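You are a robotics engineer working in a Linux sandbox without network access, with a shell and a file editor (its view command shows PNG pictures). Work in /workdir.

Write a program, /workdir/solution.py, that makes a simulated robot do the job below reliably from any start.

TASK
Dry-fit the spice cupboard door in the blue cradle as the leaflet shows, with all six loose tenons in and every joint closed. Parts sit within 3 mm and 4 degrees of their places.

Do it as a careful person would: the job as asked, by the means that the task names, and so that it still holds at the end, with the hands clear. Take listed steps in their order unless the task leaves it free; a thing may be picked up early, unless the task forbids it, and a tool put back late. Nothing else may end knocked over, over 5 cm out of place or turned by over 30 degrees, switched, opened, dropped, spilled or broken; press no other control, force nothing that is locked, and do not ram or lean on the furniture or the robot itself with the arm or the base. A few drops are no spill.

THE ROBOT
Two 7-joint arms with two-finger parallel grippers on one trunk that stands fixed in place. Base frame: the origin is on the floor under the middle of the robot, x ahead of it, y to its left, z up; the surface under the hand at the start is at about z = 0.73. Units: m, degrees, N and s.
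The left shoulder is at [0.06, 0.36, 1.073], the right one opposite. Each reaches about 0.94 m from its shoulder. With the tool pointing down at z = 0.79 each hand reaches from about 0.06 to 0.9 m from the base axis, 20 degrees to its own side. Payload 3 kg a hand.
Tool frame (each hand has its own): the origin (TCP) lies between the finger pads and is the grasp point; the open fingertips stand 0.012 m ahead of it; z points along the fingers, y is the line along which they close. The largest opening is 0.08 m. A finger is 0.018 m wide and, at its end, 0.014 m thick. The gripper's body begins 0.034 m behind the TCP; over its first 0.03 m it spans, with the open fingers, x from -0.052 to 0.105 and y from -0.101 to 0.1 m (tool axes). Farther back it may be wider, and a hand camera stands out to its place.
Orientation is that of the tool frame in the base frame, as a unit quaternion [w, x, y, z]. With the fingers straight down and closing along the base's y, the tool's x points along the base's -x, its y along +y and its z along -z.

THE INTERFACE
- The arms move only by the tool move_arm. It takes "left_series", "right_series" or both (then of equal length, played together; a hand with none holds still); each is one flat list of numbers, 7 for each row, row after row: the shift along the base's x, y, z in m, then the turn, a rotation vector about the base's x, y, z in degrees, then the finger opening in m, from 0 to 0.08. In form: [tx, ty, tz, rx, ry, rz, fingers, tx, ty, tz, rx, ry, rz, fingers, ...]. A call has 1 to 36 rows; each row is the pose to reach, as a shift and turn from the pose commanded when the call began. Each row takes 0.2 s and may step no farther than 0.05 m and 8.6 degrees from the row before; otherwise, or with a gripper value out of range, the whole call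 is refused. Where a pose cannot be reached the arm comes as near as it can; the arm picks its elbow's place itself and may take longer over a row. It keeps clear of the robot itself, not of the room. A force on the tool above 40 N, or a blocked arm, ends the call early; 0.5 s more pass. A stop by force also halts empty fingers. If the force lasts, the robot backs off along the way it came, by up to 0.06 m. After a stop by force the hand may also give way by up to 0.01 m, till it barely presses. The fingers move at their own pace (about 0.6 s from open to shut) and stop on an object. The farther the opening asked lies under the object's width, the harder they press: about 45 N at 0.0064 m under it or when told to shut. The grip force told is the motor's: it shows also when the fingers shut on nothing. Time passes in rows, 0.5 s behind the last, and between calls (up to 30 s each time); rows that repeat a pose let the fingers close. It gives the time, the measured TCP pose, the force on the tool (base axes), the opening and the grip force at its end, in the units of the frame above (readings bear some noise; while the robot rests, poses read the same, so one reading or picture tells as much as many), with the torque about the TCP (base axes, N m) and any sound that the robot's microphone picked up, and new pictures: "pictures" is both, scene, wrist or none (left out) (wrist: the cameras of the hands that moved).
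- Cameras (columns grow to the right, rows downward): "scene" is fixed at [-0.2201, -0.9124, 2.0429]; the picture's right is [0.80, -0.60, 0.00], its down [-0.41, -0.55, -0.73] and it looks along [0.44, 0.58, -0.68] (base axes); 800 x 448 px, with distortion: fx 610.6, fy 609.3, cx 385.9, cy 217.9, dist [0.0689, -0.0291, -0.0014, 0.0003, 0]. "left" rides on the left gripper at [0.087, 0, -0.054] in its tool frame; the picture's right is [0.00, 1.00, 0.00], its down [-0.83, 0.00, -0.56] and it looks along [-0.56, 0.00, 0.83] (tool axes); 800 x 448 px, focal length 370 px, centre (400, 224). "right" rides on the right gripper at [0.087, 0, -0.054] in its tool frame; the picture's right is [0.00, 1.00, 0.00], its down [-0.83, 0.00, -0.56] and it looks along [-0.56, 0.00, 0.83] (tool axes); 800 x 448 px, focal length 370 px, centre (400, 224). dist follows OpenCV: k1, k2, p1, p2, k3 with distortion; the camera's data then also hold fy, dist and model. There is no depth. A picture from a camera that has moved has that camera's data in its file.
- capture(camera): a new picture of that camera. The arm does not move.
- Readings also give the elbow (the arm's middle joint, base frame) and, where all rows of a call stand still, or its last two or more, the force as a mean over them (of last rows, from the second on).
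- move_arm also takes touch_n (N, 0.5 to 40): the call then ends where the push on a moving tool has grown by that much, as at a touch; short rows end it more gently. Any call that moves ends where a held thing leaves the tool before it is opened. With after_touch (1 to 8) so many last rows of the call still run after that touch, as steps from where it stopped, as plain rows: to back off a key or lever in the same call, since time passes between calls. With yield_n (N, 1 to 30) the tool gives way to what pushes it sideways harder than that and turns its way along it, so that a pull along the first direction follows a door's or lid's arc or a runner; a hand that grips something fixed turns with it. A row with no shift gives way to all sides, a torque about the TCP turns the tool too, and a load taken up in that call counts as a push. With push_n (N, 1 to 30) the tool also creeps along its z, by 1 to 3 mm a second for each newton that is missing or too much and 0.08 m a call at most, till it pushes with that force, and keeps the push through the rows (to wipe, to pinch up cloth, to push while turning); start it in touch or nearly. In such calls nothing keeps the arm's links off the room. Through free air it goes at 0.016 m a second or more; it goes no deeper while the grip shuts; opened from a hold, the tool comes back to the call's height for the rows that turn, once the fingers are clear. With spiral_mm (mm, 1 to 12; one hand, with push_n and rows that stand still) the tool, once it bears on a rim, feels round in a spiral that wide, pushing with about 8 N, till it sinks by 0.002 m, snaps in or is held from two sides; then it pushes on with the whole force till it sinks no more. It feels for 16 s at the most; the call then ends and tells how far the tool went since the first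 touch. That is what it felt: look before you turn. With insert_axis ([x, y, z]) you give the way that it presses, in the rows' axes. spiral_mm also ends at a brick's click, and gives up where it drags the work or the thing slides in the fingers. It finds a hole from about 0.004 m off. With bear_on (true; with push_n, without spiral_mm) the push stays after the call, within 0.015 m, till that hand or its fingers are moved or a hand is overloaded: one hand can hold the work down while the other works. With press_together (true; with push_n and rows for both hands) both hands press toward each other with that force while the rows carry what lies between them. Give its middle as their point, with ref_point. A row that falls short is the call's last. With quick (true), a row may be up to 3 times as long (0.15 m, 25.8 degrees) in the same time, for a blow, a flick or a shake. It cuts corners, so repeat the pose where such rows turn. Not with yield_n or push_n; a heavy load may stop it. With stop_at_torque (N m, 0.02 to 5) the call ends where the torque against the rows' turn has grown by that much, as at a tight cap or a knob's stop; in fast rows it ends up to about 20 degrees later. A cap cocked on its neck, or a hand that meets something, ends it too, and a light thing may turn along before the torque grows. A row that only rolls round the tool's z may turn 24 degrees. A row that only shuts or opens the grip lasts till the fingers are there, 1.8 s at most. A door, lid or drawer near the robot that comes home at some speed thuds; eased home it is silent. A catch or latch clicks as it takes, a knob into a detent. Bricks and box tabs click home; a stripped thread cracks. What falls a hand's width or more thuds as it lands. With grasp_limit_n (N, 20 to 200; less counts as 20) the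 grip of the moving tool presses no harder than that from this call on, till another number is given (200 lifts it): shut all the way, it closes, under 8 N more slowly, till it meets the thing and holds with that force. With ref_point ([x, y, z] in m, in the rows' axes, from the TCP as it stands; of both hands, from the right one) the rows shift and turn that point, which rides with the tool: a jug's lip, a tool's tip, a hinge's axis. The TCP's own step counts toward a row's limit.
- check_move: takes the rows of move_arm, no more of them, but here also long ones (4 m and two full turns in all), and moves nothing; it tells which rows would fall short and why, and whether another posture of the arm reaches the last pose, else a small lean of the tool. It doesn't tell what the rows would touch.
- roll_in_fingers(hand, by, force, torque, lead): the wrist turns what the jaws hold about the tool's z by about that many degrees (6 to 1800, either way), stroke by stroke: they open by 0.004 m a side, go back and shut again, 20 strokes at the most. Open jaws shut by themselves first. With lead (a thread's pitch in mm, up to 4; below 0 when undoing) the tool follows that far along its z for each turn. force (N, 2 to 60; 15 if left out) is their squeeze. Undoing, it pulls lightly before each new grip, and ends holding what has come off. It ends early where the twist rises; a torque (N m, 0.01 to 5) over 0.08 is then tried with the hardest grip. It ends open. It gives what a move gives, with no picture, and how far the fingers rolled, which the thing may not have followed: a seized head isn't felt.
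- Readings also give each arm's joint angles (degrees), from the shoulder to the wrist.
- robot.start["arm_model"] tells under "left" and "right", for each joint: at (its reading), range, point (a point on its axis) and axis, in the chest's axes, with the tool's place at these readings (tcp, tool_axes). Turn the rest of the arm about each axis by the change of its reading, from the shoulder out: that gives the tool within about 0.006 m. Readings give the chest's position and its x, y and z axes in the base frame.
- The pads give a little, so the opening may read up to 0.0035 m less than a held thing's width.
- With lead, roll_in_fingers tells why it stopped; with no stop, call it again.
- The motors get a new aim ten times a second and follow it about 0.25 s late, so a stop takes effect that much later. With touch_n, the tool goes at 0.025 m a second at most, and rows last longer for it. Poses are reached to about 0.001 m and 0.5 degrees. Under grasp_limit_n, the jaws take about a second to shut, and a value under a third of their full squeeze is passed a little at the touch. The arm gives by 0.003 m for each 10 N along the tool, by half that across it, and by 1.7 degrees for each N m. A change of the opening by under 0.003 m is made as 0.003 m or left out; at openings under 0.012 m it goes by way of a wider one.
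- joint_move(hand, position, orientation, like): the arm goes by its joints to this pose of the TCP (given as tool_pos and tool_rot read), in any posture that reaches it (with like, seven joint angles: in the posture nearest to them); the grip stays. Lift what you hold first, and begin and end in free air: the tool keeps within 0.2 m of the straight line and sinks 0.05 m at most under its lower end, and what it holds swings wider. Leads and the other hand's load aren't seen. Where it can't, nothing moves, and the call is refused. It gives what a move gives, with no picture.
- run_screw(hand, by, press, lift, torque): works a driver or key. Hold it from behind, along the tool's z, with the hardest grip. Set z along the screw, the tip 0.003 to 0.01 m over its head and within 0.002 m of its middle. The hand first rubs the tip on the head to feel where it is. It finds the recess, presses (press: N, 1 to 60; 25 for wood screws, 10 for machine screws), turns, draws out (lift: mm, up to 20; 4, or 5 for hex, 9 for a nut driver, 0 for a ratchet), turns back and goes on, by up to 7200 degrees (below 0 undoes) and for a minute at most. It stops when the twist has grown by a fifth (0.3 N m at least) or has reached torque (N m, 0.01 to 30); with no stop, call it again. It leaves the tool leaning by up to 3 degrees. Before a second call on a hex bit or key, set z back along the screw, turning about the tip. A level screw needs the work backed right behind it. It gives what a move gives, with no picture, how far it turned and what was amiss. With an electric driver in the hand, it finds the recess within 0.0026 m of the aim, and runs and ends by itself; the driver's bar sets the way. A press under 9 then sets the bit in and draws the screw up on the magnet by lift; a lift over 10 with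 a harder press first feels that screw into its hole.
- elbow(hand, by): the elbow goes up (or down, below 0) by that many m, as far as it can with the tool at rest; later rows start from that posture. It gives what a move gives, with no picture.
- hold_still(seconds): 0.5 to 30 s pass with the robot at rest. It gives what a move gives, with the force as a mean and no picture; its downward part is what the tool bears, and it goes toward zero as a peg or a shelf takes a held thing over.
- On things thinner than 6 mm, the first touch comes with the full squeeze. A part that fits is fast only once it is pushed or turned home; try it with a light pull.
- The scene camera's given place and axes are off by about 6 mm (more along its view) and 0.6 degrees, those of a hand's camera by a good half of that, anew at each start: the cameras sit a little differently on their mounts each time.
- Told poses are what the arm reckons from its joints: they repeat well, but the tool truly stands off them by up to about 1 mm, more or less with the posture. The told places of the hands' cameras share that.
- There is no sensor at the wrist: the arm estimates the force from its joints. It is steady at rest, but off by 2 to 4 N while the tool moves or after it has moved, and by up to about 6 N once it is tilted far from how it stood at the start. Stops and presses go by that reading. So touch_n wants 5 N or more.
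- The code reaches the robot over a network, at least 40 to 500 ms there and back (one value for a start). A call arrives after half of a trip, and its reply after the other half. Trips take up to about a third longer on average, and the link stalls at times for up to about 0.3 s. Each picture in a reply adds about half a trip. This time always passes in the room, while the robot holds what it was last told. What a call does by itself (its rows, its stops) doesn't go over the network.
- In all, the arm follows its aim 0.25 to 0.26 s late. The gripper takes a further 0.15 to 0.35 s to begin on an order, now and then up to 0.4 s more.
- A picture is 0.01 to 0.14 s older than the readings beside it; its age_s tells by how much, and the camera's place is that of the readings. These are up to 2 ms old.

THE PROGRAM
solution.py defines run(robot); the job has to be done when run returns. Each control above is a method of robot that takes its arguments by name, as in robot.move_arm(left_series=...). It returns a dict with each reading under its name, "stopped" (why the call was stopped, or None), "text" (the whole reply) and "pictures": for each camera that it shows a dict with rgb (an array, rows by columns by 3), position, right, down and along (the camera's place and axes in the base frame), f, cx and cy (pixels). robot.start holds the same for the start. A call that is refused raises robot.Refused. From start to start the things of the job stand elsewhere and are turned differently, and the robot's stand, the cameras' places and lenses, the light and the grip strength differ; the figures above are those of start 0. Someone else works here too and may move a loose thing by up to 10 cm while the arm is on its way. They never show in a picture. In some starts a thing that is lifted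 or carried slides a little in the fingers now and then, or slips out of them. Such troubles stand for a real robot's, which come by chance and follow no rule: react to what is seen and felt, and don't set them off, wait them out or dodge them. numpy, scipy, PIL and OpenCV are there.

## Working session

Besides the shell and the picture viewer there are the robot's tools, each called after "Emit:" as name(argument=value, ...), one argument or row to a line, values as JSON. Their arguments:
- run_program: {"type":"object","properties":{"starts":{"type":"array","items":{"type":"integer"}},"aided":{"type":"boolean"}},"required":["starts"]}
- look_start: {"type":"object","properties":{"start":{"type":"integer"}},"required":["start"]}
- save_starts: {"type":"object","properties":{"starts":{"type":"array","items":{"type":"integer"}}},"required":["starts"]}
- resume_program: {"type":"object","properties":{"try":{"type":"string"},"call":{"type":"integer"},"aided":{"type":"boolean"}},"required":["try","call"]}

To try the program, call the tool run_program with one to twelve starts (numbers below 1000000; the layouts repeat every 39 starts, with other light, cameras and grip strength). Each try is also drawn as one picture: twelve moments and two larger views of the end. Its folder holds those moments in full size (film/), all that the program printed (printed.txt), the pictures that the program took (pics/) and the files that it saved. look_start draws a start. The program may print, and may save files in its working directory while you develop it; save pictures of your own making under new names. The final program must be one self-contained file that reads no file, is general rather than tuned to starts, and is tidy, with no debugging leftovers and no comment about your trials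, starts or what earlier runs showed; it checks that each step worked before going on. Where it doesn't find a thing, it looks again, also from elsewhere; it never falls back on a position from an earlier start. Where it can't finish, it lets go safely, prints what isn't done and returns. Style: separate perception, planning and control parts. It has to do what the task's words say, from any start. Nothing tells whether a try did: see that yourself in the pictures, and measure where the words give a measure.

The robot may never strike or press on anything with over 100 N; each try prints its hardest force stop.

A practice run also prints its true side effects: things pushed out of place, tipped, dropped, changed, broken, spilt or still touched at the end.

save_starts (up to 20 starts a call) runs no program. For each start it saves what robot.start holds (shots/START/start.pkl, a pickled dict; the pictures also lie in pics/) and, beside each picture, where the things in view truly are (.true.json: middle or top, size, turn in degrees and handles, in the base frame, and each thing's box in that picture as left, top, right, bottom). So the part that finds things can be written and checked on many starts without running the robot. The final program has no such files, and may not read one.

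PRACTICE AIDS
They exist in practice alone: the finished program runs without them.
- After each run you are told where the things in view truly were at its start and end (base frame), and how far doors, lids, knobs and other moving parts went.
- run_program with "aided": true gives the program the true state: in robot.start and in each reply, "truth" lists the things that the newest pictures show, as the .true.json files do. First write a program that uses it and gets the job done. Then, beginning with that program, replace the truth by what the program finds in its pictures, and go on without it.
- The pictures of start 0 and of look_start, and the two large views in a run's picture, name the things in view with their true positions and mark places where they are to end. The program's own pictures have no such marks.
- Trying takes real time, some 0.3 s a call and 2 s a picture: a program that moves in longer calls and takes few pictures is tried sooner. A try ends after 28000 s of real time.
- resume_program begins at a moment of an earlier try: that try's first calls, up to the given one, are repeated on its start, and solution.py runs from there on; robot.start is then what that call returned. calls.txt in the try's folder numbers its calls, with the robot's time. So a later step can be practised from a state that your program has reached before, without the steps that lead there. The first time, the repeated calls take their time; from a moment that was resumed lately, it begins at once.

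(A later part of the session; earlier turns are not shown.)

```bash
cd /workdir && cat src/c_fit.py src/d_find.py
```

```text
# =============================================================================
# Perception
# =============================================================================

class Body:
    """A shape at a pose: in the kit frame, or in the tool frame of the arm that is its `holder`.

    `play` tells how far, in its own axes, a touch may shift it, and `doubt` how far it may be off now.
    """

    def __init__(self, kind, pose, play=None, holder=None):
        self.kind, self.shape = kind, SHAPES[kind]
        self.put(pose, play, holder)

    def put(self, pose, play, holder=None):
        self.pose, self.play, self.doubt, self.holder = pose, play, play, holder
        self.as_put = pose

    def unsettle(self, share=1.0):
        self.doubt = np.maximum(self.doubt, share * self.play)

    @property
    def place(self):
        """The pose in the kit frame, also while it is held."""
        return self.holder.tool @ self.pose if self.holder else self.pose

    @property
    def is_creased(self):
        """A raised panel's narrow sides catch the light, so their inner borders may show better than its outline."""
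        return self.kind == "panel" and self.holder is not None


def hand_of(arm):
    """An arm's hand as a body, which hides things from the other hand's camera."""
    hand = Body("fingertips", Pose(), holder=arm)
    hand.shape = hand_shape(arm.gap, arm.gap)
    return hand


class Calibration:
    """What is known of one arm: its camera's true mount, where it sees the kit, and its `errors` at some poses."""

    def __init__(self, told_mount):
        self.told_mount = told_mount
        self.start_from(Pose((0, 0, TABLE_HEIGHT + BOARD_THICKNESS * MM)))

    def start_from(self, kit):
        self.mount, self.kit = self.told_mount, kit
        self.errors = []
        self.doubt()

    def doubt(self):
        self.covariance = np.diag(np.r_[spread((3, 3, 4), 0.4), spread((8, 8, 3), (0.2, 0.2, 1.5))] ** 2)

    def error_near(self, told):
        """The arm's likely error at a pose, and the doubt of that, from the nearest pose at which it is known."""
        kept, error, doubt = 0, Pose(), ARM_ERROR
        for other, *known in self.errors:
            nearness = np.exp(-np.sum((other.step_to(told) / spread(250, 50)) ** 2))
            if nearness > 0.97 * kept:
                kept, (error, doubt) = nearness, known
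        return (Pose().nudged(kept * Pose().step_to(error)),
                np.sqrt((kept * doubt) ** 2 + (1 - kept ** 2) * ARM_ERROR ** 2 + (0.15 * ARM_ERROR) ** 2))


def spread(shift_mm, turn_deg):
    """Standard deviations of the six freedoms of a pose."""
    return np.r_[np.ones(3) * shift_mm * MM, np.ones(3) * turn_deg * DEG]


ARM_ERROR = spread(0.7, 0.12)
PITCH = 4
"""Pixels from one point to the next along a body's edges."""


class View:
    """A hand camera's picture, with the estimate of where the tool truly was."""

    def __init__(self, picture, hand, told, gap, calibration):
        self.hand, self.told, self.calibration = hand, told, calibration
        self.fingers = finger_shape(gap)
        self.image = cv2.GaussianBlur(np.asarray(picture["rgb"], np.float32), (0, 0), 0.7)
        self.height, self.width = self.image.shape[:2]
        self.focal = picture["f"]
        self.centre = np.array([picture["cx"], picture["cy"]]) - 0.5
        self.arm_error, self.doubt = calibration.error_near(told)

    @property
    def tool(self):
        return self.calibration.kit.inv @ self.told @ self.arm_error

    @property
    def camera(self):
        return self.tool @ self.calibration.mount

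    @property
    def frame(self):
        """Maps kit poses to the arm's own readings, as they hold near this view."""
        return self.told @ self.tool.inv

    def carries(self, body):
        return body.holder is not None and body.holder.hand == self.hand

    def to_camera(self, body):
        return self.calibration.mount.inv @ body.pose if self.carries(body) else self.camera.inv @ body.place

    def pixels(self, points):
        return points[..., :2] / np.maximum(points[..., 2:], 1e-3) * self.focal + self.centre

    def colours(self, pixels):
        """Colours at an array of pixel positions of shape (rows, columns, 2)."""
        return cv2.remap(self.image, pixels.astype(np.float32), None, cv2.INTER_LINEAR)

    def open_area(self):
        """A mask of the picture that is 1 but for its border and the fingers."""
        mask = np.pad(np.ones((self.height - 8, self.width - 8), np.float32), 4)
        for box in self.fingers.boxes:
            corners = self.calibration.mount.inv(list(itertools.product(*box.T)))
            cv2.fillConvexPoly(mask, cv2.convexHull(self.pixels(corners).astype(np.int32)), 0)
        return mask


def camera_pose(picture):
    axes = np.array([picture["right"], picture["down"], picture["along"]]).T
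    return Pose(picture["position"], Rotation.from_matrix(axes).as_matrix())


def free_share(points, pose, boxes, slack=0.25 * MM):
    """What share of the way from the camera to each point (camera frame) is free of boxes that stand at `pose`."""
    origin = pose.inv.t
    rays = points @ pose.R
    rays = np.where(np.abs(rays) < 1e-9, 1e-9, rays)[:, None]
    a, b = (boxes[:, 0] + slack - origin) / rays, (boxes[:, 1] - slack - origin) / rays
    enter, leave = np.minimum(a, b).max(-1), np.maximum(a, b).min(-1)
    return np.where((enter < leave) & (leave > 0), enter, 1).min(-1, initial=1)


def edge_points(view, body):
    """Points along the edges of a body that face the camera; rounded edges mostly count only in outline.

    Returns the points and their edges' directions in the body's frame, and the edges' numbers.
    """
    pose = view.to_camera(body)
    edges, radii = body.shape.edges, body.shape.radii
    eye = pose.inv.t
    along = unit(edges[:, 1] - edges[:, 0])
    sight = eye - edges[:, 0]
    front = (edges[:, 2:] * sight[:, None]).sum(-1) > 0
    crease, ridge = front.all(1), edges[:, 2:].sum(1)
    shown = front.any(1) & ((radii == 0) | ~crease | body.is_creased)
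    outward = unit(np.where(crease[:, None], ridge, np.cross(along, sight)))
    outward *= (np.sign((outward * ridge).sum(-1)) * radii)[:, None]
    a, b = pose(edges[:, 0] + outward), pose(edges[:, 1] + outward)

    wide, high = (view.centre - 6) / view.focal
    walls = np.array([[1, 0, wide], [-1, 0, wide], [0, 1, high], [0, -1, high]])
    da, db = a @ walls.T, b @ walls.T
    cut = da / np.where(np.abs(da - db) < 1e-12, 1e-12, da - db)
    first, last = np.where(da < 0, cut, 0).max(1), np.where(db < 0, cut, 1).min(1)
    shown &= ~((da < 0) & (db < 0)).any(1) & (first < last)
    a, b = a + (b - a) * first[:, None], a + (b - a) * last[:, None]
    length = np.linalg.norm(view.pixels(a) - view.pixels(b), axis=1)
    margin = np.where(radii > 0, 0, 2.5)
    counts = np.where(shown & (length > 2 * margin + 1), np.ceil((length - 2 * margin) / PITCH), 0).astype(int)

    number = np.repeat(np.arange(len(edges)), counts)
    rank = np.arange(counts.sum()) - np.repeat(np.cumsum(counts) - counts, counts)
    a, b, length, margin = a[number], b[number], length[number], margin[number]
    s = ((margin + (length - 2 * margin) * (rank + 0.5) / counts[number]) / length)[:, None]
    s = s * a[:, 2:] / (s * a[:, 2:] + (1 - s) * b[:, 2:])
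    return pose.inv(a + (b - a) * s), along[number], number


def image_normals(points, directions):
    """Unit normals, in the picture, of lines through camera-frame points."""
    return unit(np.cross(points, directions)[..., :2])


class Samples:
    """The edge points of some bodies that a view should show, with the image edges near them."""

    def __init__(self, view, bodies, others=()):
        self.view, self.bodies = view, list(bodies)
        found = [edge_points(view, body) for body in self.bodies]
        self.local, self.along, self.edge = (np.concatenate(column) for column in zip(*found))
        self.owner = np.concatenate([np.full(len(f[0]), i) for i, f in enumerate(found)])
        self.vagueness = np.concatenate([body.shape.vagueness[f[2]] for body, f in zip(self.bodies, found)])
        points = self.points()
        clear = free_share(points, view.calibration.mount.inv, view.fingers.boxes) == 1
        clear |= np.array([body.kind == "fingertips" for body in self.bodies])[self.owner]
        for body in dict.fromkeys([*self.bodies, *others]):
            clear &= free_share(points, view.to_camera(body), body.shape.boxes) == 1
        self.keep(clear)

    def keep(self, chosen):
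        self.local, self.along = self.local[chosen], self.along[chosen]
        self.edge, self.owner, self.vagueness = self.edge[chosen], self.owner[chosen], self.vagueness[chosen]
        points, directions = self.points(), self.along.copy()
        for i, body in enumerate(self.bodies):
            directions[self.owner == i] = self.along[self.owner == i] @ self.view.to_camera(body).R.T
        self.pixels, self.normals = self.view.pixels(points), image_normals(points, directions)
        self.scale = self.view.focal / points[:, 2]
        self.zoom = np.clip(0.13 / points[:, 2], 1, 2.5)

    def points(self):
        points = np.zeros_like(self.local)
        for i, body in enumerate(self.bodies):
            points[self.owner == i] = self.view.to_camera(body)(self.local[self.owner == i])
        return points

    def room(self):
        """How many pixels each point has to the next parallel edge: against its normal, and along it."""
        pairs = cKDTree(self.pixels).query_pairs(2.5 * PITCH, output_type="ndarray")
        i, j = np.r_[pairs, pairs[:, ::-1]].T
        between = self.pixels[j] - self.pixels[i]
        across = (between * self.normals[i]).sum(1)
        beside = (between ** 2).sum(1) - across ** 2 < PITCH ** 2
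        rival = beside & (np.abs(across) > 0.5) & (np.abs((self.normals[i] * self.normals[j]).sum(1)) > 0.9)
        room = np.full((len(self.pixels), 2), np.inf)
        np.minimum.at(room, (i[rival], np.int32(across[rival] > 0)), np.abs(across[rival]))
        return room

    def search(self, reach, crowded_too=False):
        """Find the image edges within `reach` pixels of each point, across its edge; more for near points.

        Edges so crowded that they blur into one are left out, and an image edge counts mainly
        for the edge that is nearest to it. Tells whether there are points enough.
        """
        room = self.room()
        kept = crowded_too | (room.min(1) > 2.8) | np.array([body.is_creased for body in self.bodies])[self.owner]
        self.keep(kept)
        if len(self.local) < 4:
            return False
        reach = np.ceil(reach * self.zoom.max())
        offsets = np.arange(-reach - 2, reach + 2.1, 0.5)
        line = self.pixels[:, None] + offsets[:, None] * self.normals[:, None]
        tangent = (self.normals[:, ::-1] * (1, -1))[:, None]
        profile = sum(self.view.colours(line + k * tangent) for k in (-1.5, -0.5, 0.5, 1.5)) / 4
        slope = np.linalg.norm(profile[:, 3:] - profile[:, :-3], axis=-1)
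        offsets = (offsets[3:] + offsets[:-3]) / 2
        level = (profile[:, 3:] + profile[:, :-3]).mean(-1) / 2
        before, here, after = slope[:, :-2], slope[:, 1:-1], slope[:, 2:]
        strongest = cv2.dilate(slope, np.ones((1, 15), np.uint8))[:, 1:-1]
        peak = (here >= before) & (here > after) & (here > 0.35 * strongest) & (here > 5)
        relative = here / (level[:, 1:-1] + 25)
        self.strength = np.where(peak, relative ** 2 / (relative ** 2 + 0.1 ** 2), 0)
        bend = np.minimum(before - 2 * here + after, -1e-6)
        self.found = offsets[1:-1] + 0.25 * np.clip((before - after) / bend, -1, 1)
        limits = np.maximum(room[kept] / 2, 1.4)
        self.strength[(self.found < -limits[:, :1]) | (self.found > limits[:, 1:])] *= 0.15
        return True

    def match(self, blur):
        """Each point's distance to its image edge, in pixels, and the trust in that match."""
        moved = ((self.view.pixels(self.points()) - self.pixels) * self.normals).sum(1)
        misses = self.found - moved[:, None]
        weights = self.strength * np.exp(-0.5 * (misses / (blur * self.zoom[:, None])) ** 2)
        total = weights.sum(1)
        return (weights * misses).sum(1) / (total + 1e-9), total / (total + 0.08)

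    def jacobian(self, points, frame):
        """Pixel motion across the edges per nudge of a frame (given in camera axes) that carries them."""
        pull = np.c_[self.normals, -(self.normals * points[:, :2]).sum(1) / points[:, 2]]
        pull *= self.view.focal / points[:, 2:]
        return np.c_[pull @ frame.R, np.cross(points - frame.t, pull) @ frame.R]

    def weights(self):
        """Points of one edge err together, so a long edge counts for less than its points."""
        _, group, size = np.unique(self.owner * 1000 + self.edge, return_inverse=True, return_counts=True)
        return 1 / (0.5 ** 2 + (0.1 ** 2 + (self.vagueness * self.scale) ** 2) * size[group])

    def agreeing(self):
        """Which of the points lie on an image edge."""
        misses, trust = self.match(0.8)
        return (trust > 0.5) & (np.abs(misses) < self.zoom)

    def evidence(self):
        """The Evidence for each body as it stands now."""
        agree = self.agreeing()
        return {body: Evidence((self.owner == i).sum(), agree[self.owner == i].sum())
                for i, body in enumerate(self.bodies)}


class Evidence:
    """How many edge points of a body should show, and how many of them do."""

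    def __init__(self, points=0, agreeing=0):
        self.points, self.agreeing = int(points), int(agreeing)

    def __add__(self, other):
        return Evidence(self.points + other.points, self.agreeing + other.agreeing)

    @property
    def share(self):
        return self.agreeing / max(self.points, 1)

    @property
    def weight(self):
        return self.agreeing - 0.5 * self.points

    @property
    def confirms(self):
        return self.points >= 12 and self.share >= 0.55

    @property
    def proves(self):
        return self.points >= 40 and self.share >= 0.66

    @property
    def denies(self):
        return self.points >= 30 and self.share < 0.35


def narrowing(blur):
    """Two rounds of ever smaller distances, in pixels, within which edges are matched."""
    return np.geomspace(blur, 1.2, 7), np.geomspace(1.2, 0.6, 5)


def fit_view(view, bodies, loose=(), others=(), calibrate=False, blur=2.5):
    """Adjust the view and those of the bodies that are `loose` till their edges match the picture.

    `others` only hide edges. With `calibrate`, the camera's mount and the kit's place are
    adjusted as well. Returns the Evidence for each body.
    """
    cal = view.calibration
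    unknown = [(view, "arm_error")] + [(body, "pose") for body in loose]
    information = np.diag(np.concatenate([view.doubt, *(body.doubt for body in loose)]) ** -2)
    if calibrate:
        unknown += [(cal, "mount"), (cal, "kit")]
        information = np.pad(information, (0, 12))
< truncated lines 332-374 >
...mples.weights()
                stiffness, pull = stiffness + weighted @ J, pull + weighted @ misses
            part.pose = part.pose.nudged(np.linalg.solve(stiffness, pull))
    return sum((samples.evidence()[part] for samples in sets), Evidence())


class Window:
    """A level rectangle of the kit frame, cut into square cells; rows run along y."""

    def __init__(self, xs, ys, cell):
        self.cell = cell
        self.xy = np.stack(np.meshgrid(np.arange(*xs, cell), np.arange(*ys, cell)), axis=-1).astype(np.float32)

    def edge_field(self, views, height):
        """The direction of picture edges at that height (as a doubled angle), averaged over the views."""
        points = np.dstack([self.xy, np.full(self.xy.shape[:2], height)])
        total, seen = np.zeros(self.xy.shape, np.float32), np.zeros(self.xy.shape[:2], np.float32)
        for view in views:
            local = view.camera.inv(points)
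            pixels = view.pixels(local).astype(np.float32)
            shown = cv2.remap(view.open_area(), pixels, None, cv2.INTER_NEAREST) * (local[..., 2] > 0.03)
            gy, gx = np.gradient(np.log(view.colours(pixels) + 20), axis=(0, 1))
            xx, yy, xy = (gx * gx).sum(-1), (gy * gy).sum(-1), (gx * gy).sum(-1)
            total += np.dstack([xx - yy, 2 * xy]) * (shown / (xx + yy + 0.1 ** 2))[..., None]
            seen += shown
        return cv2.GaussianBlur(total / np.maximum(seen, 1)[..., None], (0, 0), 0.8)


def level_outline(shape, pose, cell):
    """Points and direction angles along a shape's upper, level edges, grouped by height."""
    levels = {}
    for (a, b, *normals), radius in zip(shape.edges, shape.radii):
        a, b, normals = pose(a), pose(b), np.array(normals) @ pose.R.T
        if abs(a[2] - b[2]) < 0.1 * MM and normals[:, 2].max() > 0.99:
            count = int(np.ceil(np.linalg.norm(b - a) / cell))
            points = a + np.outer((np.arange(count) + 0.5) / count, b - a) + 0.7 * radius * normals.sum(0)
            angle = np.arctan2(b[1] - a[1], b[0] - a[0])
            levels.setdefault(round(points[0, 2], 3), []).extend((x, y, angle) for x, y, _ in points)
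    return {height: np.array(rows) for height, rows in levels.items()}


def scan(views, shape, rest, window, yaws, count):
    """The likeliest places in a window for a shape that has the height and attitude of `rest`.

    Returns up to `count` pairs of a score (0 to 1) and a pose, best first.
    """
    levels = level_outline(shape, rest, window.cell)
    fields = {height: cv2.split(window.edge_field(views, height)) for height in levels}
    best, best_yaw = np.zeros((2, *window.xy.shape[:2]), np.float32)
    for yaw in yaws:
        score = 0
        for height, outline in levels.items():
            cells = np.rint(outline[:, :2] @ turn(Z, yaw)[:2, :2].T / window.cell).astype(int)
            half, doubled = np.abs(cells).max(0), 2 * (outline[:, 2] + yaw * DEG)
            for field, weights in zip(fields[height], (-np.cos(doubled), -np.sin(doubled))):
                kernel = np.zeros(2 * half[::-1] + 1, np.float32)
                np.add.at(kernel, tuple((cells + half).T[::-1]), weights)
                score = score + cv2.filter2D(field, -1, kernel, borderType=cv2.BORDER_CONSTANT)
        best_yaw[score > best] = yaw
        best = np.maximum(best, score)
    best /= sum(map(len, levels.values()))
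    peaks = []
    while len(peaks) < count and best.max() > 0.08:
        row, column = np.unravel_index(best.argmax(), best.shape)
        peaks.append((best[row, column], upright(*window.xy[row, column], 0, best_yaw[row, column]) @ rest))
        cv2.circle(best, (int(column), int(row)), int(12 * MM / window.cell), 0, -1)
    return peaks


def find_kit(views):
    """Where the kit is in the base frame, or None, from views that aren't calibrated yet."""
    window = Window((0.1, 1.15), (-0.8, 0.8), 4 * MM)
    peaks = scan(views, SHAPES["kit"], Pose(), window, np.arange(-30, 31, 1.5), 1)
    return views[0].calibration.kit @ peaks[0][1] if peaks and peaks[0][0] > 0.15 else None


def find_leaflet(views):
    """The pose of the leaflet, which leans back from its foot, or None."""
    foot = Shape()
    foot.line((0, -210), (0, 210), 0.01)
    window = Window((0.141, 0.22), (-0.16, 0.44), 2 * MM)
    peaks = scan(views, foot, Pose((0, 0, -4 * MM)), window, np.arange(-9, 9.1, 0.5), 1)
    return peaks[0][1].shifted(-5 * MM * Z) @ LEAFLET_LEAN if peaks and peaks[0][0] > 0.15 else None


def sharp_edges(image, mask):
    """The pixels, in reading order, and normals of an image's edges; shading and faint grain are left out."""
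    slopes = np.array(np.gradient(cv2.GaussianBlur(np.sqrt(image + 20), (0, 0), 0.8), axis=(1, 0)))
    slopes = np.take_along_axis(slopes, (slopes ** 2).sum(0).argmax(-1)[None, ..., None], -1)[..., 0]
    steepness = np.hypot(*slopes)
    crest = steepness - cv2.morphologyEx(steepness, cv2.MORPH_OPEN, np.ones((7, 7)))
    scaled = slopes * crest / (steepness + 1e-6) * 1000
    rows, columns = np.nonzero(cv2.Canny(*scaled.astype(np.int16), 90, 180, L2gradient=True) * mask)
    return np.c_[columns, rows], unit(slopes[:, rows, columns].T)


class EdgeMap:
    """The edges in a view that the `known` bodies don't account for, laid out for quick lookup.

    The `busy` bodies, those with print on them, are left out.
    """

    DIRECTIONS = 8

    def __init__(self, view, known, busy):
        self.view, self.camera = view, view.camera
        depth = self.depth_image(known)
        usable = view.open_area() * (self.depth_image(busy) >= depth)
        self.depth = np.float16(cv2.dilate(depth, np.ones((9, 9))) * usable)
        pixels, normals = sharp_edges(view.image, usable)

        expected = Samples(view, known)
        _, near = cKDTree(expected.pixels).query(pixels, 4, distance_upper_bound=PITCH)
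        theirs = np.r_[expected.normals, [(0, 0)]][near]
        across = ((np.r_[expected.pixels, [(0, 0)]][near] - pixels[:, None]) * theirs).sum(-1)
        new = ~((np.abs((theirs * normals[:, None]).sum(-1)) > 0.8) & (np.abs(across) < 2.2)).any(1)
        self.pixels, self.normals = pixels[new], normals[new]

        angles = np.arange(self.DIRECTIONS) * np.pi / self.DIRECTIONS
        self.directed = np.array([self.distance_image(np.abs(self.normals @ normal) > 0.95)
                                  for normal in zip(np.cos(angles), np.sin(angles))])
        self.distance = self.directed.min(0)

    def depth_image(self, bodies):
        """The depth at which each pixel meets one of these bodies, up to a metre."""
        view = self.view
        rays = self.rays(np.mgrid[2:view.width:4, 2:view.height:4].T)
        depth = np.min([free_share(rays.reshape(-1, 3), view.to_camera(body), body.shape.boxes) for body in bodies], 0)
        return np.float32(depth).reshape(rays.shape[:2]).repeat(4, axis=0).repeat(4, axis=1)

    def distance_image(self, chosen):
        """Each pixel's distance from the chosen edge pixels, in quarter pixels."""
        mask = np.ones(self.depth.shape, np.uint8)
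        mask[tuple(self.pixels[chosen].T[::-1])] = 0
        return np.uint8(np.minimum(4 * cv2.distanceTransform(mask, cv2.DIST_L2, 5), 255))

    def rays(self, pixels):
        """Camera-frame points at unit depth."""
        level = (pixels - self.view.centre) / self.view.focal
        return np.concatenate([level, np.ones_like(level[..., :1])], axis=-1)

    def cells(self, points):
        """Rows and columns of camera-frame points, and which of the points are in sight."""
        pixels = np.clip(self.view.pixels(points) + 0.5, 0, (self.view.width - 1, self.view.height - 1)).astype(np.int32)
        cells = pixels[..., 1], pixels[..., 0]
        return cells, (points[..., 2] > 0.03) & (points[..., 2] < self.depth[cells] + 3 * MM)

    def support(self, points):
        """For kit points: how nearly they fall on an edge (0 to 1), and whether they are in sight at all."""
        cells, shown = self.cells(self.camera.inv(points))
        return np.array([shown * np.exp(-0.02 * np.float32(self.distance[cells]) ** 2), shown])

    def planes(self, points):
        """For kit points, the normals of the planes through the camera and the nearest edge."""
        local = self.camera.inv(points)
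        _, nearest = cKDTree(self.pixels).query(self.view.pixels(local), distance_upper_bound=5)
        normals = np.r_[self.normals, [(0, 0)]][nearest]
        return unit(np.c_[normals, -(normals * local[:, :2]).sum(1) / local[:, 2]]) @ self.camera.R.T

    def score(self, frame, places, axes, blur):
        """How well a Wireframe matches at each of many poses, allowing its edges to be `blur` off."""
        places, axes = np.float32(self.camera.inv(places)), np.float32(self.camera.R.T @ axes)
        points = places[:, None] + frame.points @ axes.swapaxes(1, 2)
        cells, shown = self.cells(points)
        eyes = -(places[:, None] @ axes)[:, 0]
        shown &= (np.c_[eyes, -eyes] > frame.halves) @ frame.faces
        planes = np.cross(points, frame.along @ axes.swapaxes(1, 2))
        direction = np.rint(np.arctan2(planes[..., 1], planes[..., 0]) * self.DIRECTIONS / np.pi).astype(int)
        reach = 4 * (1 + blur * self.view.focal / np.maximum(points[..., 2], 0.03))
        match = np.maximum(1 - self.directed[(direction % self.DIRECTIONS, *cells)] / reach, 0)
        return (shown * (match - 0.2)) @ frame.weights


class Wireframe:
    """A few points on the edges of a part's outer box, each with its edge's direction and its two faces."""

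    def __init__(self, kind):
        half, rows = SIZES[kind] / 2 - 0.3 * SHAPES[kind].radii.max(), []
        for axis, *signs in itertools.product(range(3), (-1, 1), (-1, 1)):
            along, *across = np.roll(np.eye(3), -axis, axis=0)
            faces = np.array(signs)[:, None] * across
            count = int(np.sqrt(half[axis] / (3 * MM)) + 0.5)
            rows += [((faces.sum(0) + along * s) * half, along, np.c_[faces, -faces].max(0) > 0, np.sqrt(half[axis]))
                     for s in (2 * np.arange(count) + 1) / count - 1]
        self.points, self.along, faces, weights = (np.array(column, np.float32) for column in zip(*rows))
        self.halves, self.faces, self.weights = np.r_[half, half], faces.T > 0, weights / weights.sum()


def edges_in_space(maps, earlier, region):
    """Points in a region (two corners) at which new edges of several views meet, and their directions.

    What the `earlier` maps show as well isn't new.
    """
    heights, found = np.arange(*region[:, 2], 2 * MM), []
    for own in maps:
        rays = own.rays(own.pixels[::3]) @ own.camera.R.T
        points = own.camera.t + rays[:, None] * ((heights - own.camera.t[2]) / np.minimum(rays[:, 2:], -0.05))[..., None]
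        points = points[((region[0] <= points) & (points <= region[1])).all(-1)]
        points = points[sum(edges.support(points)[0] for edges in maps) > 1.8]
        weights, shown = np.stack([edges.support(points) for edges in maps], axis=1)
        planes = np.array([edges.planes(points) for edges in maps])
        spreads, axes = np.linalg.eigh(np.einsum("vn,vni,vnj->nij", weights, planes, planes))
        merit = (weights.sum(0) - 25 * spreads[:, 0]) / (shown.sum(0) + 2) * (spreads[:, 1] > 0.05)
        old, shown = sum((edges.support(points) for edges in earlier), np.zeros((2, len(points))))
        found.append(np.c_[merit - old / (shown + 0.5), points, axes[..., 0]])
    found = np.concatenate(found)
    found = found[np.argsort(-found[:, 0])]
    _, first = np.unique(np.rint(found[:, 1:4] / (4 * MM)), axis=0, return_index=True)
    found = found[np.sort(first)][:600]
    return np.split(found[found[:, 0] > 0.15, 1:], 2, axis=1)


def likely_poses(kind, maps, earlier, region):
    """The poses, in any attitude, at which a part's box best explains new edges, best first.

    Boxes are hung on edges found in space at random, and the best of them climb by small random steps.
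    """
    points, directions = edges_in_space(maps, earlier, region)
    if len(points) == 0:
        return []
    frame, dice = Wireframe(kind), np.random.default_rng(len(points))

    def score(places, axes, blur):
        lowest = places[:, 2] - np.abs(axes[:, 2]) @ frame.halves[:3]
        sunk = np.maximum(np.where(inset(places) > 0.03, 0, -BOARD_THICKNESS * MM) - lowest, 0)
        scores = [sum(edges.score(frame, places[i:i + 2000], axes[i:i + 2000], blur) for edges in maps)
                  for i in range(0, len(places), 2000)]
        return np.concatenate(scores) - 0.1 * (sunk / blur) ** 2

    anchor, mark = dice.integers(len(points), size=30000), dice.integers(len(frame.points), size=30000)
    first = directions[anchor]
    second = unit(np.cross(first, dice.normal(size=first.shape)))
    own = np.stack([np.roll(frame.along[mark], k, axis=1) for k in range(3)], axis=1)
    axes = np.stack([first, second, np.cross(first, second)], axis=2) @ own
    places = points[anchor] - np.einsum("nij,nj->ni", axes, frame.points[mark])

    levers = np.linalg.norm(frame.halves[:3] * (1 - np.eye(3)), axis=1)
    for count, blur in ((200, 5 * MM), (70, 3.5 * MM), (24, 2 * MM)):
        best = np.argsort(-score(places, axes, blur))[:count]
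        places, axes = places[best], axes[best]
        for _ in range(6):
            steps = dice.standard_t(2, (count, 24, 6)) * dice.integers(2, size=(count, 24, 6)) * blur / 2
            steps[:, 0] = 0
            turns = rotation((steps[..., 3:] / levers).reshape(-1, 3))
            pivots = frame.points[dice.integers(len(frame.points), size=len(turns))]
            shifts = steps[..., :3].reshape(-1, 3) + pivots - np.einsum("nij,nj->ni", turns, pivots)
            places, axes = np.repeat(places, 24, axis=0), np.repeat(axes, 24, axis=0)
            places, axes = places + np.einsum("nij,nj->ni", axes, shifts), axes @ turns
            scores = score(places, axes, blur).reshape(count, 24)
            best = scores.argmax(1) + 24 * np.arange(count)
            places, axes = places[best], axes[best]
    poses = []
    for i in np.argsort(-scores.max(1)):
        pose = Pose(places[i], axes[i])
        if all(mismatch(pose, other, kind, HALF_TURNS) > 6 * MM for other in poses):
            poses.append(pose)
    return poses


def standing_places(kind, views, region, count):
    """The likeliest poses of a part that stands on the board, on the table or in its rack."""
    length = SIZES[kind][0]
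    window = Window(*region.T[:2], 1 * MM if length < 0.1 else 2 * MM)
    yaws = np.arange(0, 180, 4 * window.cell / length / DEG)
    peaks = []
    for floor in (0, -BOARD_THICKNESS) + (RACK_FLOOR,) * (kind not in RAILS):
        for score, pose in scan(views, SHAPES[kind], standing(kind, 0, 0, floor, 0), window, yaws, count):
            if inset(pose.t) < 0 if floor < 0 else inset(pose.t) > -0.01:
                peaks.append((score, pose))
    return [pose for _, pose in sorted(peaks, key=lambda peak: -peak[0])[:count]]
```

```bash
cd /workdir && sed -n 318,377p src/c_fit.py; cat src/d_scene.py
```

```text
def fit_view(view, bodies, loose=(), others=(), calibrate=False, blur=2.5):
    """Adjust the view and those of the bodies that are `loose` till their edges match the picture.

    `others` only hide edges. With `calibrate`, the camera's mount and the kit's place are
    adjusted as well. Returns the Evidence for each body.
    """
    cal = view.calibration
    unknown = [(view, "arm_error")] + [(body, "pose") for body in loose]
    information = np.diag(np.concatenate([view.doubt, *(body.doubt for body in loose)]) ** -2)
    if calibrate:
        unknown += [(cal, "mount"), (cal, "kit")]
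        information = np.pad(information, (0, 12))
        information[-12:, -12:] = np.linalg.inv(cal.covariance)
    priors = [getattr(*slot) for slot in unknown]

    for schedule in narrowing(blur):
        samples = Samples(view, bodies, others)
        if not samples.search(2.5 * schedule[0]):
            return {body: Evidence() for body in bodies}
        standing = np.array([not view.carries(body) for body in bodies])[samples.owner, None]
        for width in schedule:
            points = samples.points()
            columns = [-samples.jacobian(points, cal.mount.inv) * standing]
            columns += [samples.jacobian(points, view.to_camera(body)) * (samples.owner == bodies.index(body))[:, None]
                        for body in loose]
            if calibrate:
                columns += [-samples.jacobian(points, Pose()), samples.jacobian(points, view.camera.inv) * standing]
            J = np.hstack(columns)
            misses, trust = samples.match(width)
            weighted = J.T * trust * samples.weights()
            drift = np.concatenate([prior.step_to(getattr(*slot)) for prior, slot in zip(priors, unknown)])
            covariance = np.linalg.inv(weighted @ J + information)
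            step = covariance @ (weighted @ misses - information @ drift)
            for slot, part in zip(unknown, step.reshape(-1, 6)):
                setattr(*slot, getattr(*slot).nudged(part))
    if calibrate:
        cal.covariance = covariance[-12:, -12:]
    view.doubt, *doubts = np.sqrt(np.diag(covariance)).reshape(-1, 6)
    for body, doubt in zip(loose, doubts):
        body.doubt = np.maximum(doubt, 0.25 * body.play)
    return samples.evidence()


def fit_part(part, views, others=(), blur=2.5):
    """Adjust one part, within its play, to several views at once; returns the Evidence for it."""
    prior, information = part.pose, np.diag(part.play ** -2)
    for schedule in narrowing(blur):
        sets = [Samples(view, [part], others) for view in views]
        sets = [samples for samples in sets if samples.search(2.5 * schedule[0])]
        for width in schedule:
            stiffness, pull = information, -information @ prior.step_to(part.pose)
            for samples in sets:
                J = samples.jacobian(samples.points(), samples.view.to_camera(part))
                misses, trust = samples.match(width)
                weighted = J.T * trust * samples.weights()
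                stiffness, pull = stiffness + weighted @ J, pull + weighted @ misses
            part.pose = part.pose.nudged(np.linalg.solve(stiffness, pull))
    return sum((samples.evidence()[part] for samples in sets), Evidence())


STANDING = spread((2, 2, 0.2), (0.1, 0.05, 2))
LYING = spread(1.5, 2)
RACKED = {"tenon": spread((0.4, 0.4, 0.1), (0.7, 0.5, 1)), "panel": spread((1, 1.5, 0.1), (1.5, 0.2, 0.5))}
SEATED = {"bottom stile": spread((1, 0.5, 0.1), (0.3, 0.02, 0.2)), "top stile": spread((1, 0.7, 0.5), (0.5, 0.2, 0.3)),
          "tenon": spread((0.4, 0.3, 0.3), (1, 1, 1)), "panel": spread((1.5, 0.6, 0.2), (0.3, 0.1, 0.4)),
          **dict.fromkeys(RAILS, spread((0.6, 0.5, 0.2), (0.3, 0.2, 1.2)))}
EVERYWHERE = np.array([(-0.38, -0.56, -0.008), (0.2, 0.56, 0.24)])


def agreement(view, body, others):
    """How much better than by chance a body's edges match a picture as it stands."""
    samples = Samples(view, [body], others)
    if not samples.search(3):
        return 0.0
    misses, trust = samples.match(1.0)
    return (trust * np.exp(-0.5 * (misses / (1.2 * samples.zoom)) ** 2) - 0.5).sum()


def best_guess(view, part, guesses, others=()):
    """That pose of a part from which it can be fitted best to a view.

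    The guesses are pairs of a pose and a cost for its unlikeliness, the expected one first.
    """
    trials = {Body(part.kind, pose, part.play, part.holder): cost for pose, cost in guesses}

    def merit(trial):
        return agreement(view, trial, others) - trials[trial]

    finalists = dict.fromkeys([next(iter(trials)), *sorted(trials, key=merit)[-5:]])
    for trial in finalists:
        fit_part(trial, [view], others)
    return max(finalists, key=merit).as_put


def slides(part):
    """Guesses for a held part, which may have slid down or swung in the fingers since they took it."""
    down = unit(-part.holder.tool.R[2] * (1, 0, 1))
    return [(Pose(down * slide, turn(Y, swing)) @ part.as_put, 1.5 * (slide > 0) + 0.7 * abs(swing))
            for slide in np.arange(0, GRIP_DEPTHS[part.kind], MM) for swing in (0, -2, 2, -4, 4, -7, 7, -11, 11)]


def lengthwise(part):
    """Guesses for a stile, whose place along its length shows only at its ends."""
    return [(part.pose @ Pose(X * shift * MM), 8 * (shift != 0)) for shift in sorted(range(-45, 46), key=abs)]


def jolts(part):
    """Guesses for a part that may have shifted, or tipped about its foot, by more than its play."""
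    foot = Pose(-Z * SIZES[part.kind] / 2 * (part.play is not LYING))
    draws = np.r_[np.zeros((1, 6)), np.random.default_rng(0).normal(size=(200, 6))]
    return [(part.pose @ foot.nudged(1.7 * draw * part.play) @ foot.inv, np.linalg.norm(draw)) for draw in draws]


def witness(part, views, others):
    """The weight of the evidence for a part just as it stands, its fine details included."""
    sets = [Samples(view, [part], others) for view in views]
    return sum(samples.evidence()[part].weight for samples in sets if samples.search(3, crowded_too=True))


def best_turn(kind, pose, views, others):
    """Which way round a part fits best at a pose: the weight of the evidence for that, and the turned pose."""
    poses = [pose @ half_turn for half_turn in HALF_TURNS[:1 if SYMMETRIES[kind] is HALF_TURNS else 4]]
    return max(((witness(Body(kind, turned), views, others), turned) for turned in poses), key=lambda option: option[0])


def at_rest(kind, pose):
    """The body of a part that was seen at a pose: top end up, and plumb if it stands on a floor."""
    pose = max((pose @ half_turn for half_turn in SYMMETRIES[kind]), key=lambda turned: turned.R[2, 2])
    x, y, foot = pose.t / MM - Z * SIZES[kind] / 2 / MM
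    floor = min((-BOARD_THICKNESS, 0, RACK_FLOOR), key=lambda floor: abs(foot - floor))
    if pose.lean < 2.5 and abs(foot - floor) < 2 and kind != "panel":
        return Body(kind, standing(kind, x, y, floor, pose.yaw), STANDING)
    return Body(kind, pose, LYING)


def has_room(part, others):
    """Whether none of the others is where the core of this part is, or of its upper half if it stands."""
    core = Boxes((part.pose, bounds(part.kind) * 0.3 + Z * SIZES[part.kind] * 0.3 * part.pose.R[2, 2]))
    return core.clearance(Boxes(*[(other.place, bounds(other.kind)) for other in others])) > 0


class Scene:
    """The kit and its parts as last seen, and the kinds of the parts whose place isn't known.

    While lost parts are searched for, their `ghosts` stay where they were last.
    """

    def __init__(self):
        self.kit = Body("kit", Pose())
        self.parts = [Body(kind, pose, RACKED.get(kind, STANDING)) for kind, pose in RACK_PLACES]
        self.missing = ["end rail", "end rail", "twin rail"]
        self.leaflet = Body("leaflet", upright(BOARD_X[1] * MM + 0.012, 0.13, -BOARD_THICKNESS * MM) @ LEAFLET_LEAN)
        self.ghosts, self.first_maps = [], []
        self.last_seen = np.array([-0.15, 0.3, 0])

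    def calibrate(self, views):
        """Settle one arm's calibration on its survey views; returns the evidence for the kit."""
        both = [self.kit, Body("fingertips", Pose(), holder=views[0])]
        for bodies, blur in (([self.kit], 6), (both, 6), (both, 2.5)):
            views[0].calibration.doubt()
            evidence = Evidence()
            for view in views:
                view.arm_error, view.doubt = Pose(), ARM_ERROR
                evidence += fit_view(view, bodies, (), self.parts, calibrate=True, blur=blur)[self.kit]
        for view in views:
            view.arm_error, view.doubt = Pose(), ARM_ERROR
            self.locate(view)
        return evidence

    def locate(self, view):
        """Work out from the kit alone where a view was taken; from more guesses while that fits badly."""
        expected, doubt, hiding, fits = view.arm_error, view.doubt, self.parts + self.other_hand(view), []
        for shift in [np.zeros(3)] * 2 + [axis * side * MM for axis in np.eye(3) for side in (3, -3)]:
            view.arm_error, view.doubt = expected.shifted(shift), ARM_ERROR * 2 if fits else doubt
            evidence = fit_view(view, [self.kit], (), hiding, blur=5 if fits else 2.5)[self.kit]
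            unlikeliness = 15 * bool(fits) + np.sum((view.arm_error.t / ARM_ERROR[:3]) ** 2)
            fits.append((evidence.weight - unlikeliness, evidence.share, view.arm_error, view.doubt))
            if evidence.share > 0.72 or evidence.points < 60:
                break
        _, share, view.arm_error, fitted_doubt = max(fits, key=lambda fit: fit[0])
        if share > 0.65:
            view.calibration.errors.append((view.told, view.arm_error, fitted_doubt))
        view.doubt = doubt

    def observe(self, view):
        """Fit the whole scene to a view; returns the evidence for each body.

        A panel in the camera's own hand shows only its narrow edge, which tells too little.
        """
        edge_on = [part for part in self.parts if part.kind == "panel" and view.carries(part)]
        loose, hand = [part for part in self.parts if part not in edge_on], self.other_hand(view)
        for part in filter(view.carries, loose):
            part.pose, part.doubt = self.caught_slide(part, view), part.play
        self.locate(view)
        for part in loose:
            if part.holder and not view.carries(part):
                part.pose, part.doubt = best_guess(view, part, slides(part), hand), part.play
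                if "stile" in part.kind:
                    fit_part(part, [view], hand)
                    part.pose = best_guess(view, part, lengthwise(part), hand)
        return fit_view(view, [self.kit, *loose], loose, edge_on + hand)

    def other_hand(self, view):
        """The hand that a view doesn't belong to, in a list, if it holds a part."""
        return [hand_of(part.holder) for part in self.parts if part.holder and not view.carries(part)]

    def around(self, part):
        return [self.kit] + [other for other in self.parts if other is not part]

    def weigh(self, part, views, blur=2.5):
        """Fit one part alone to some views; returns the evidence for it."""
        return fit_part(part, views, self.around(part), blur)

    def catch(self, part, view):
        """Find a part in one view although it may be well off; returns the evidence for it."""
        others = self.around(part) + self.other_hand(view)
        part.pose = best_guess(view, part, jolts(part), others)
        return fit_part(part, [view], others)

    def caught_slide(self, part, view):
        """The pose of a part in the hand whose view this is."""
        part.pose = best_guess(view, part, slides(part))
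        fit_part(part, [view])
        return part.pose

    def has_gone(self, part, views):
        return fit_part(Body(part.kind, part.pose, LYING), views, self.around(part), 4).denies

    def is_mistaken(self, rail, view):
        """Whether a view shows a rail's grooves to be otherwise than thought."""
        others = self.around(rail)
        return witness(rail, [view], others) < max(best_turn(kind, rail.place, [view], others)[0] for kind in RAILS) - 3

    def lose(self, part):
        self.parts.remove(part)
        self.missing.append(part.kind)
        self.ghosts.append(Body(part.kind, part.place, LYING))
        self.last_seen = part.place.t * (1, 1, not part.holder)
        part.holder = None

    def edge_maps(self, views):
        return [EdgeMap(view, [self.kit, *self.parts], [self.leaflet, Body("label", Pose())]) for view in views]

    def search(self, views, region=EVERYWHERE, places=()):
        """Look in a region of the views for the missing parts, and return those found.

        `places` adds pairs of a kind and a likely pose.
        """
        known = len(self.parts)
        places = [*places, *RACK_PLACES, *((ghost.kind, ghost.pose) for ghost in self.ghosts)]
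        for family in (("bottom stile",), ("top stile",), ("panel",), RAILS, ("tenon",)):
            wanted, shape = [kind for kind in self.missing if kind in family], family[-1]
            if wanted:
                guesses = standing_places(shape, views, region, len(wanted) + 2)
                guesses += likely_poses(shape, self.edge_maps(views), self.first_maps, region)[:len(wanted) + 3]
                guesses += [pose for kind, pose in places if kind in family]
                self.identify(wanted, self.traces(family, guesses, views)[:len(wanted)], views)
        self.first_maps = self.first_maps or self.edge_maps(views)
        return self.parts[known:]

    def traces(self, family, guesses, views):
        """The distinct poses near these guesses at which a part of some family shows, clearest first."""
        found, taken = [], list(self.parts)
        for rough in (Body(family[0], pose, LYING) for pose in guesses):
            if has_room(rough, taken) and self.weigh(rough, views, 4).share > 0.35:
                readings = {kind: best_turn(kind, rough.pose, views, self.around(None)) for kind in family}
                kind = max(family, key=lambda kind: readings[kind][0])
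                part = Body(kind, readings[kind][1], LYING)
                found.append((self.weigh(part, views), part))
        for evidence, part in sorted(found, key=lambda trace: -trace[0].weight):
            if evidence.proves and has_room(part, taken) and self.is_plausible(part, views):
                taken.append(part)
        return [part.pose for part in taken[len(self.parts):]]

    def is_plausible(self, part, views):
        """Whether a part that seems to show rests on something and matches three views, in two directions at least."""
        others = self.around(part)
        sets = [Samples(view, [part], others) for view in views]
        counts = np.array([[np.abs(samples.along).sum(0), samples.agreeing() @ np.abs(samples.along)]
                           for samples in sets if samples.search(3)])
        points, agreeing = counts.sum(0)
        supports = Boxes(*[(body.place, body.shape.boxes) for body in (Body("table", Pose()), self.leaflet, *others)])
        return ((counts[:, 1].sum(1) >= 8).sum() >= 3 and (agreeing >= 6).sum() >= 2
                and np.all(agreeing > 0.55 * points - 2)
                and Boxes((part.pose, bounds(part.kind))).clearance(supports) < 4 * MM
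                and part.pose(corners(part.kind))[:, 2].min() > -(BOARD_THICKNESS + 4) * MM)

    def identify(self, kinds, poses, views):
        """Share out these kinds among the things found at these poses, as suits the views best."""
        readings = [{kind: best_turn(kind, pose, views, self.around(None)) for kind in set(kinds)} for pose in poses]
        best = max(itertools.permutations(kinds, len(poses)),
                   key=lambda order: sum(reading[kind][0] for kind, reading in zip(order, readings)))
        for kind, reading in zip(best, readings):
            part = at_rest(kind, reading[kind][1])
            self.weigh(part, views, 1.5)
            self.missing.remove(kind)
            self.parts.append(part)
```

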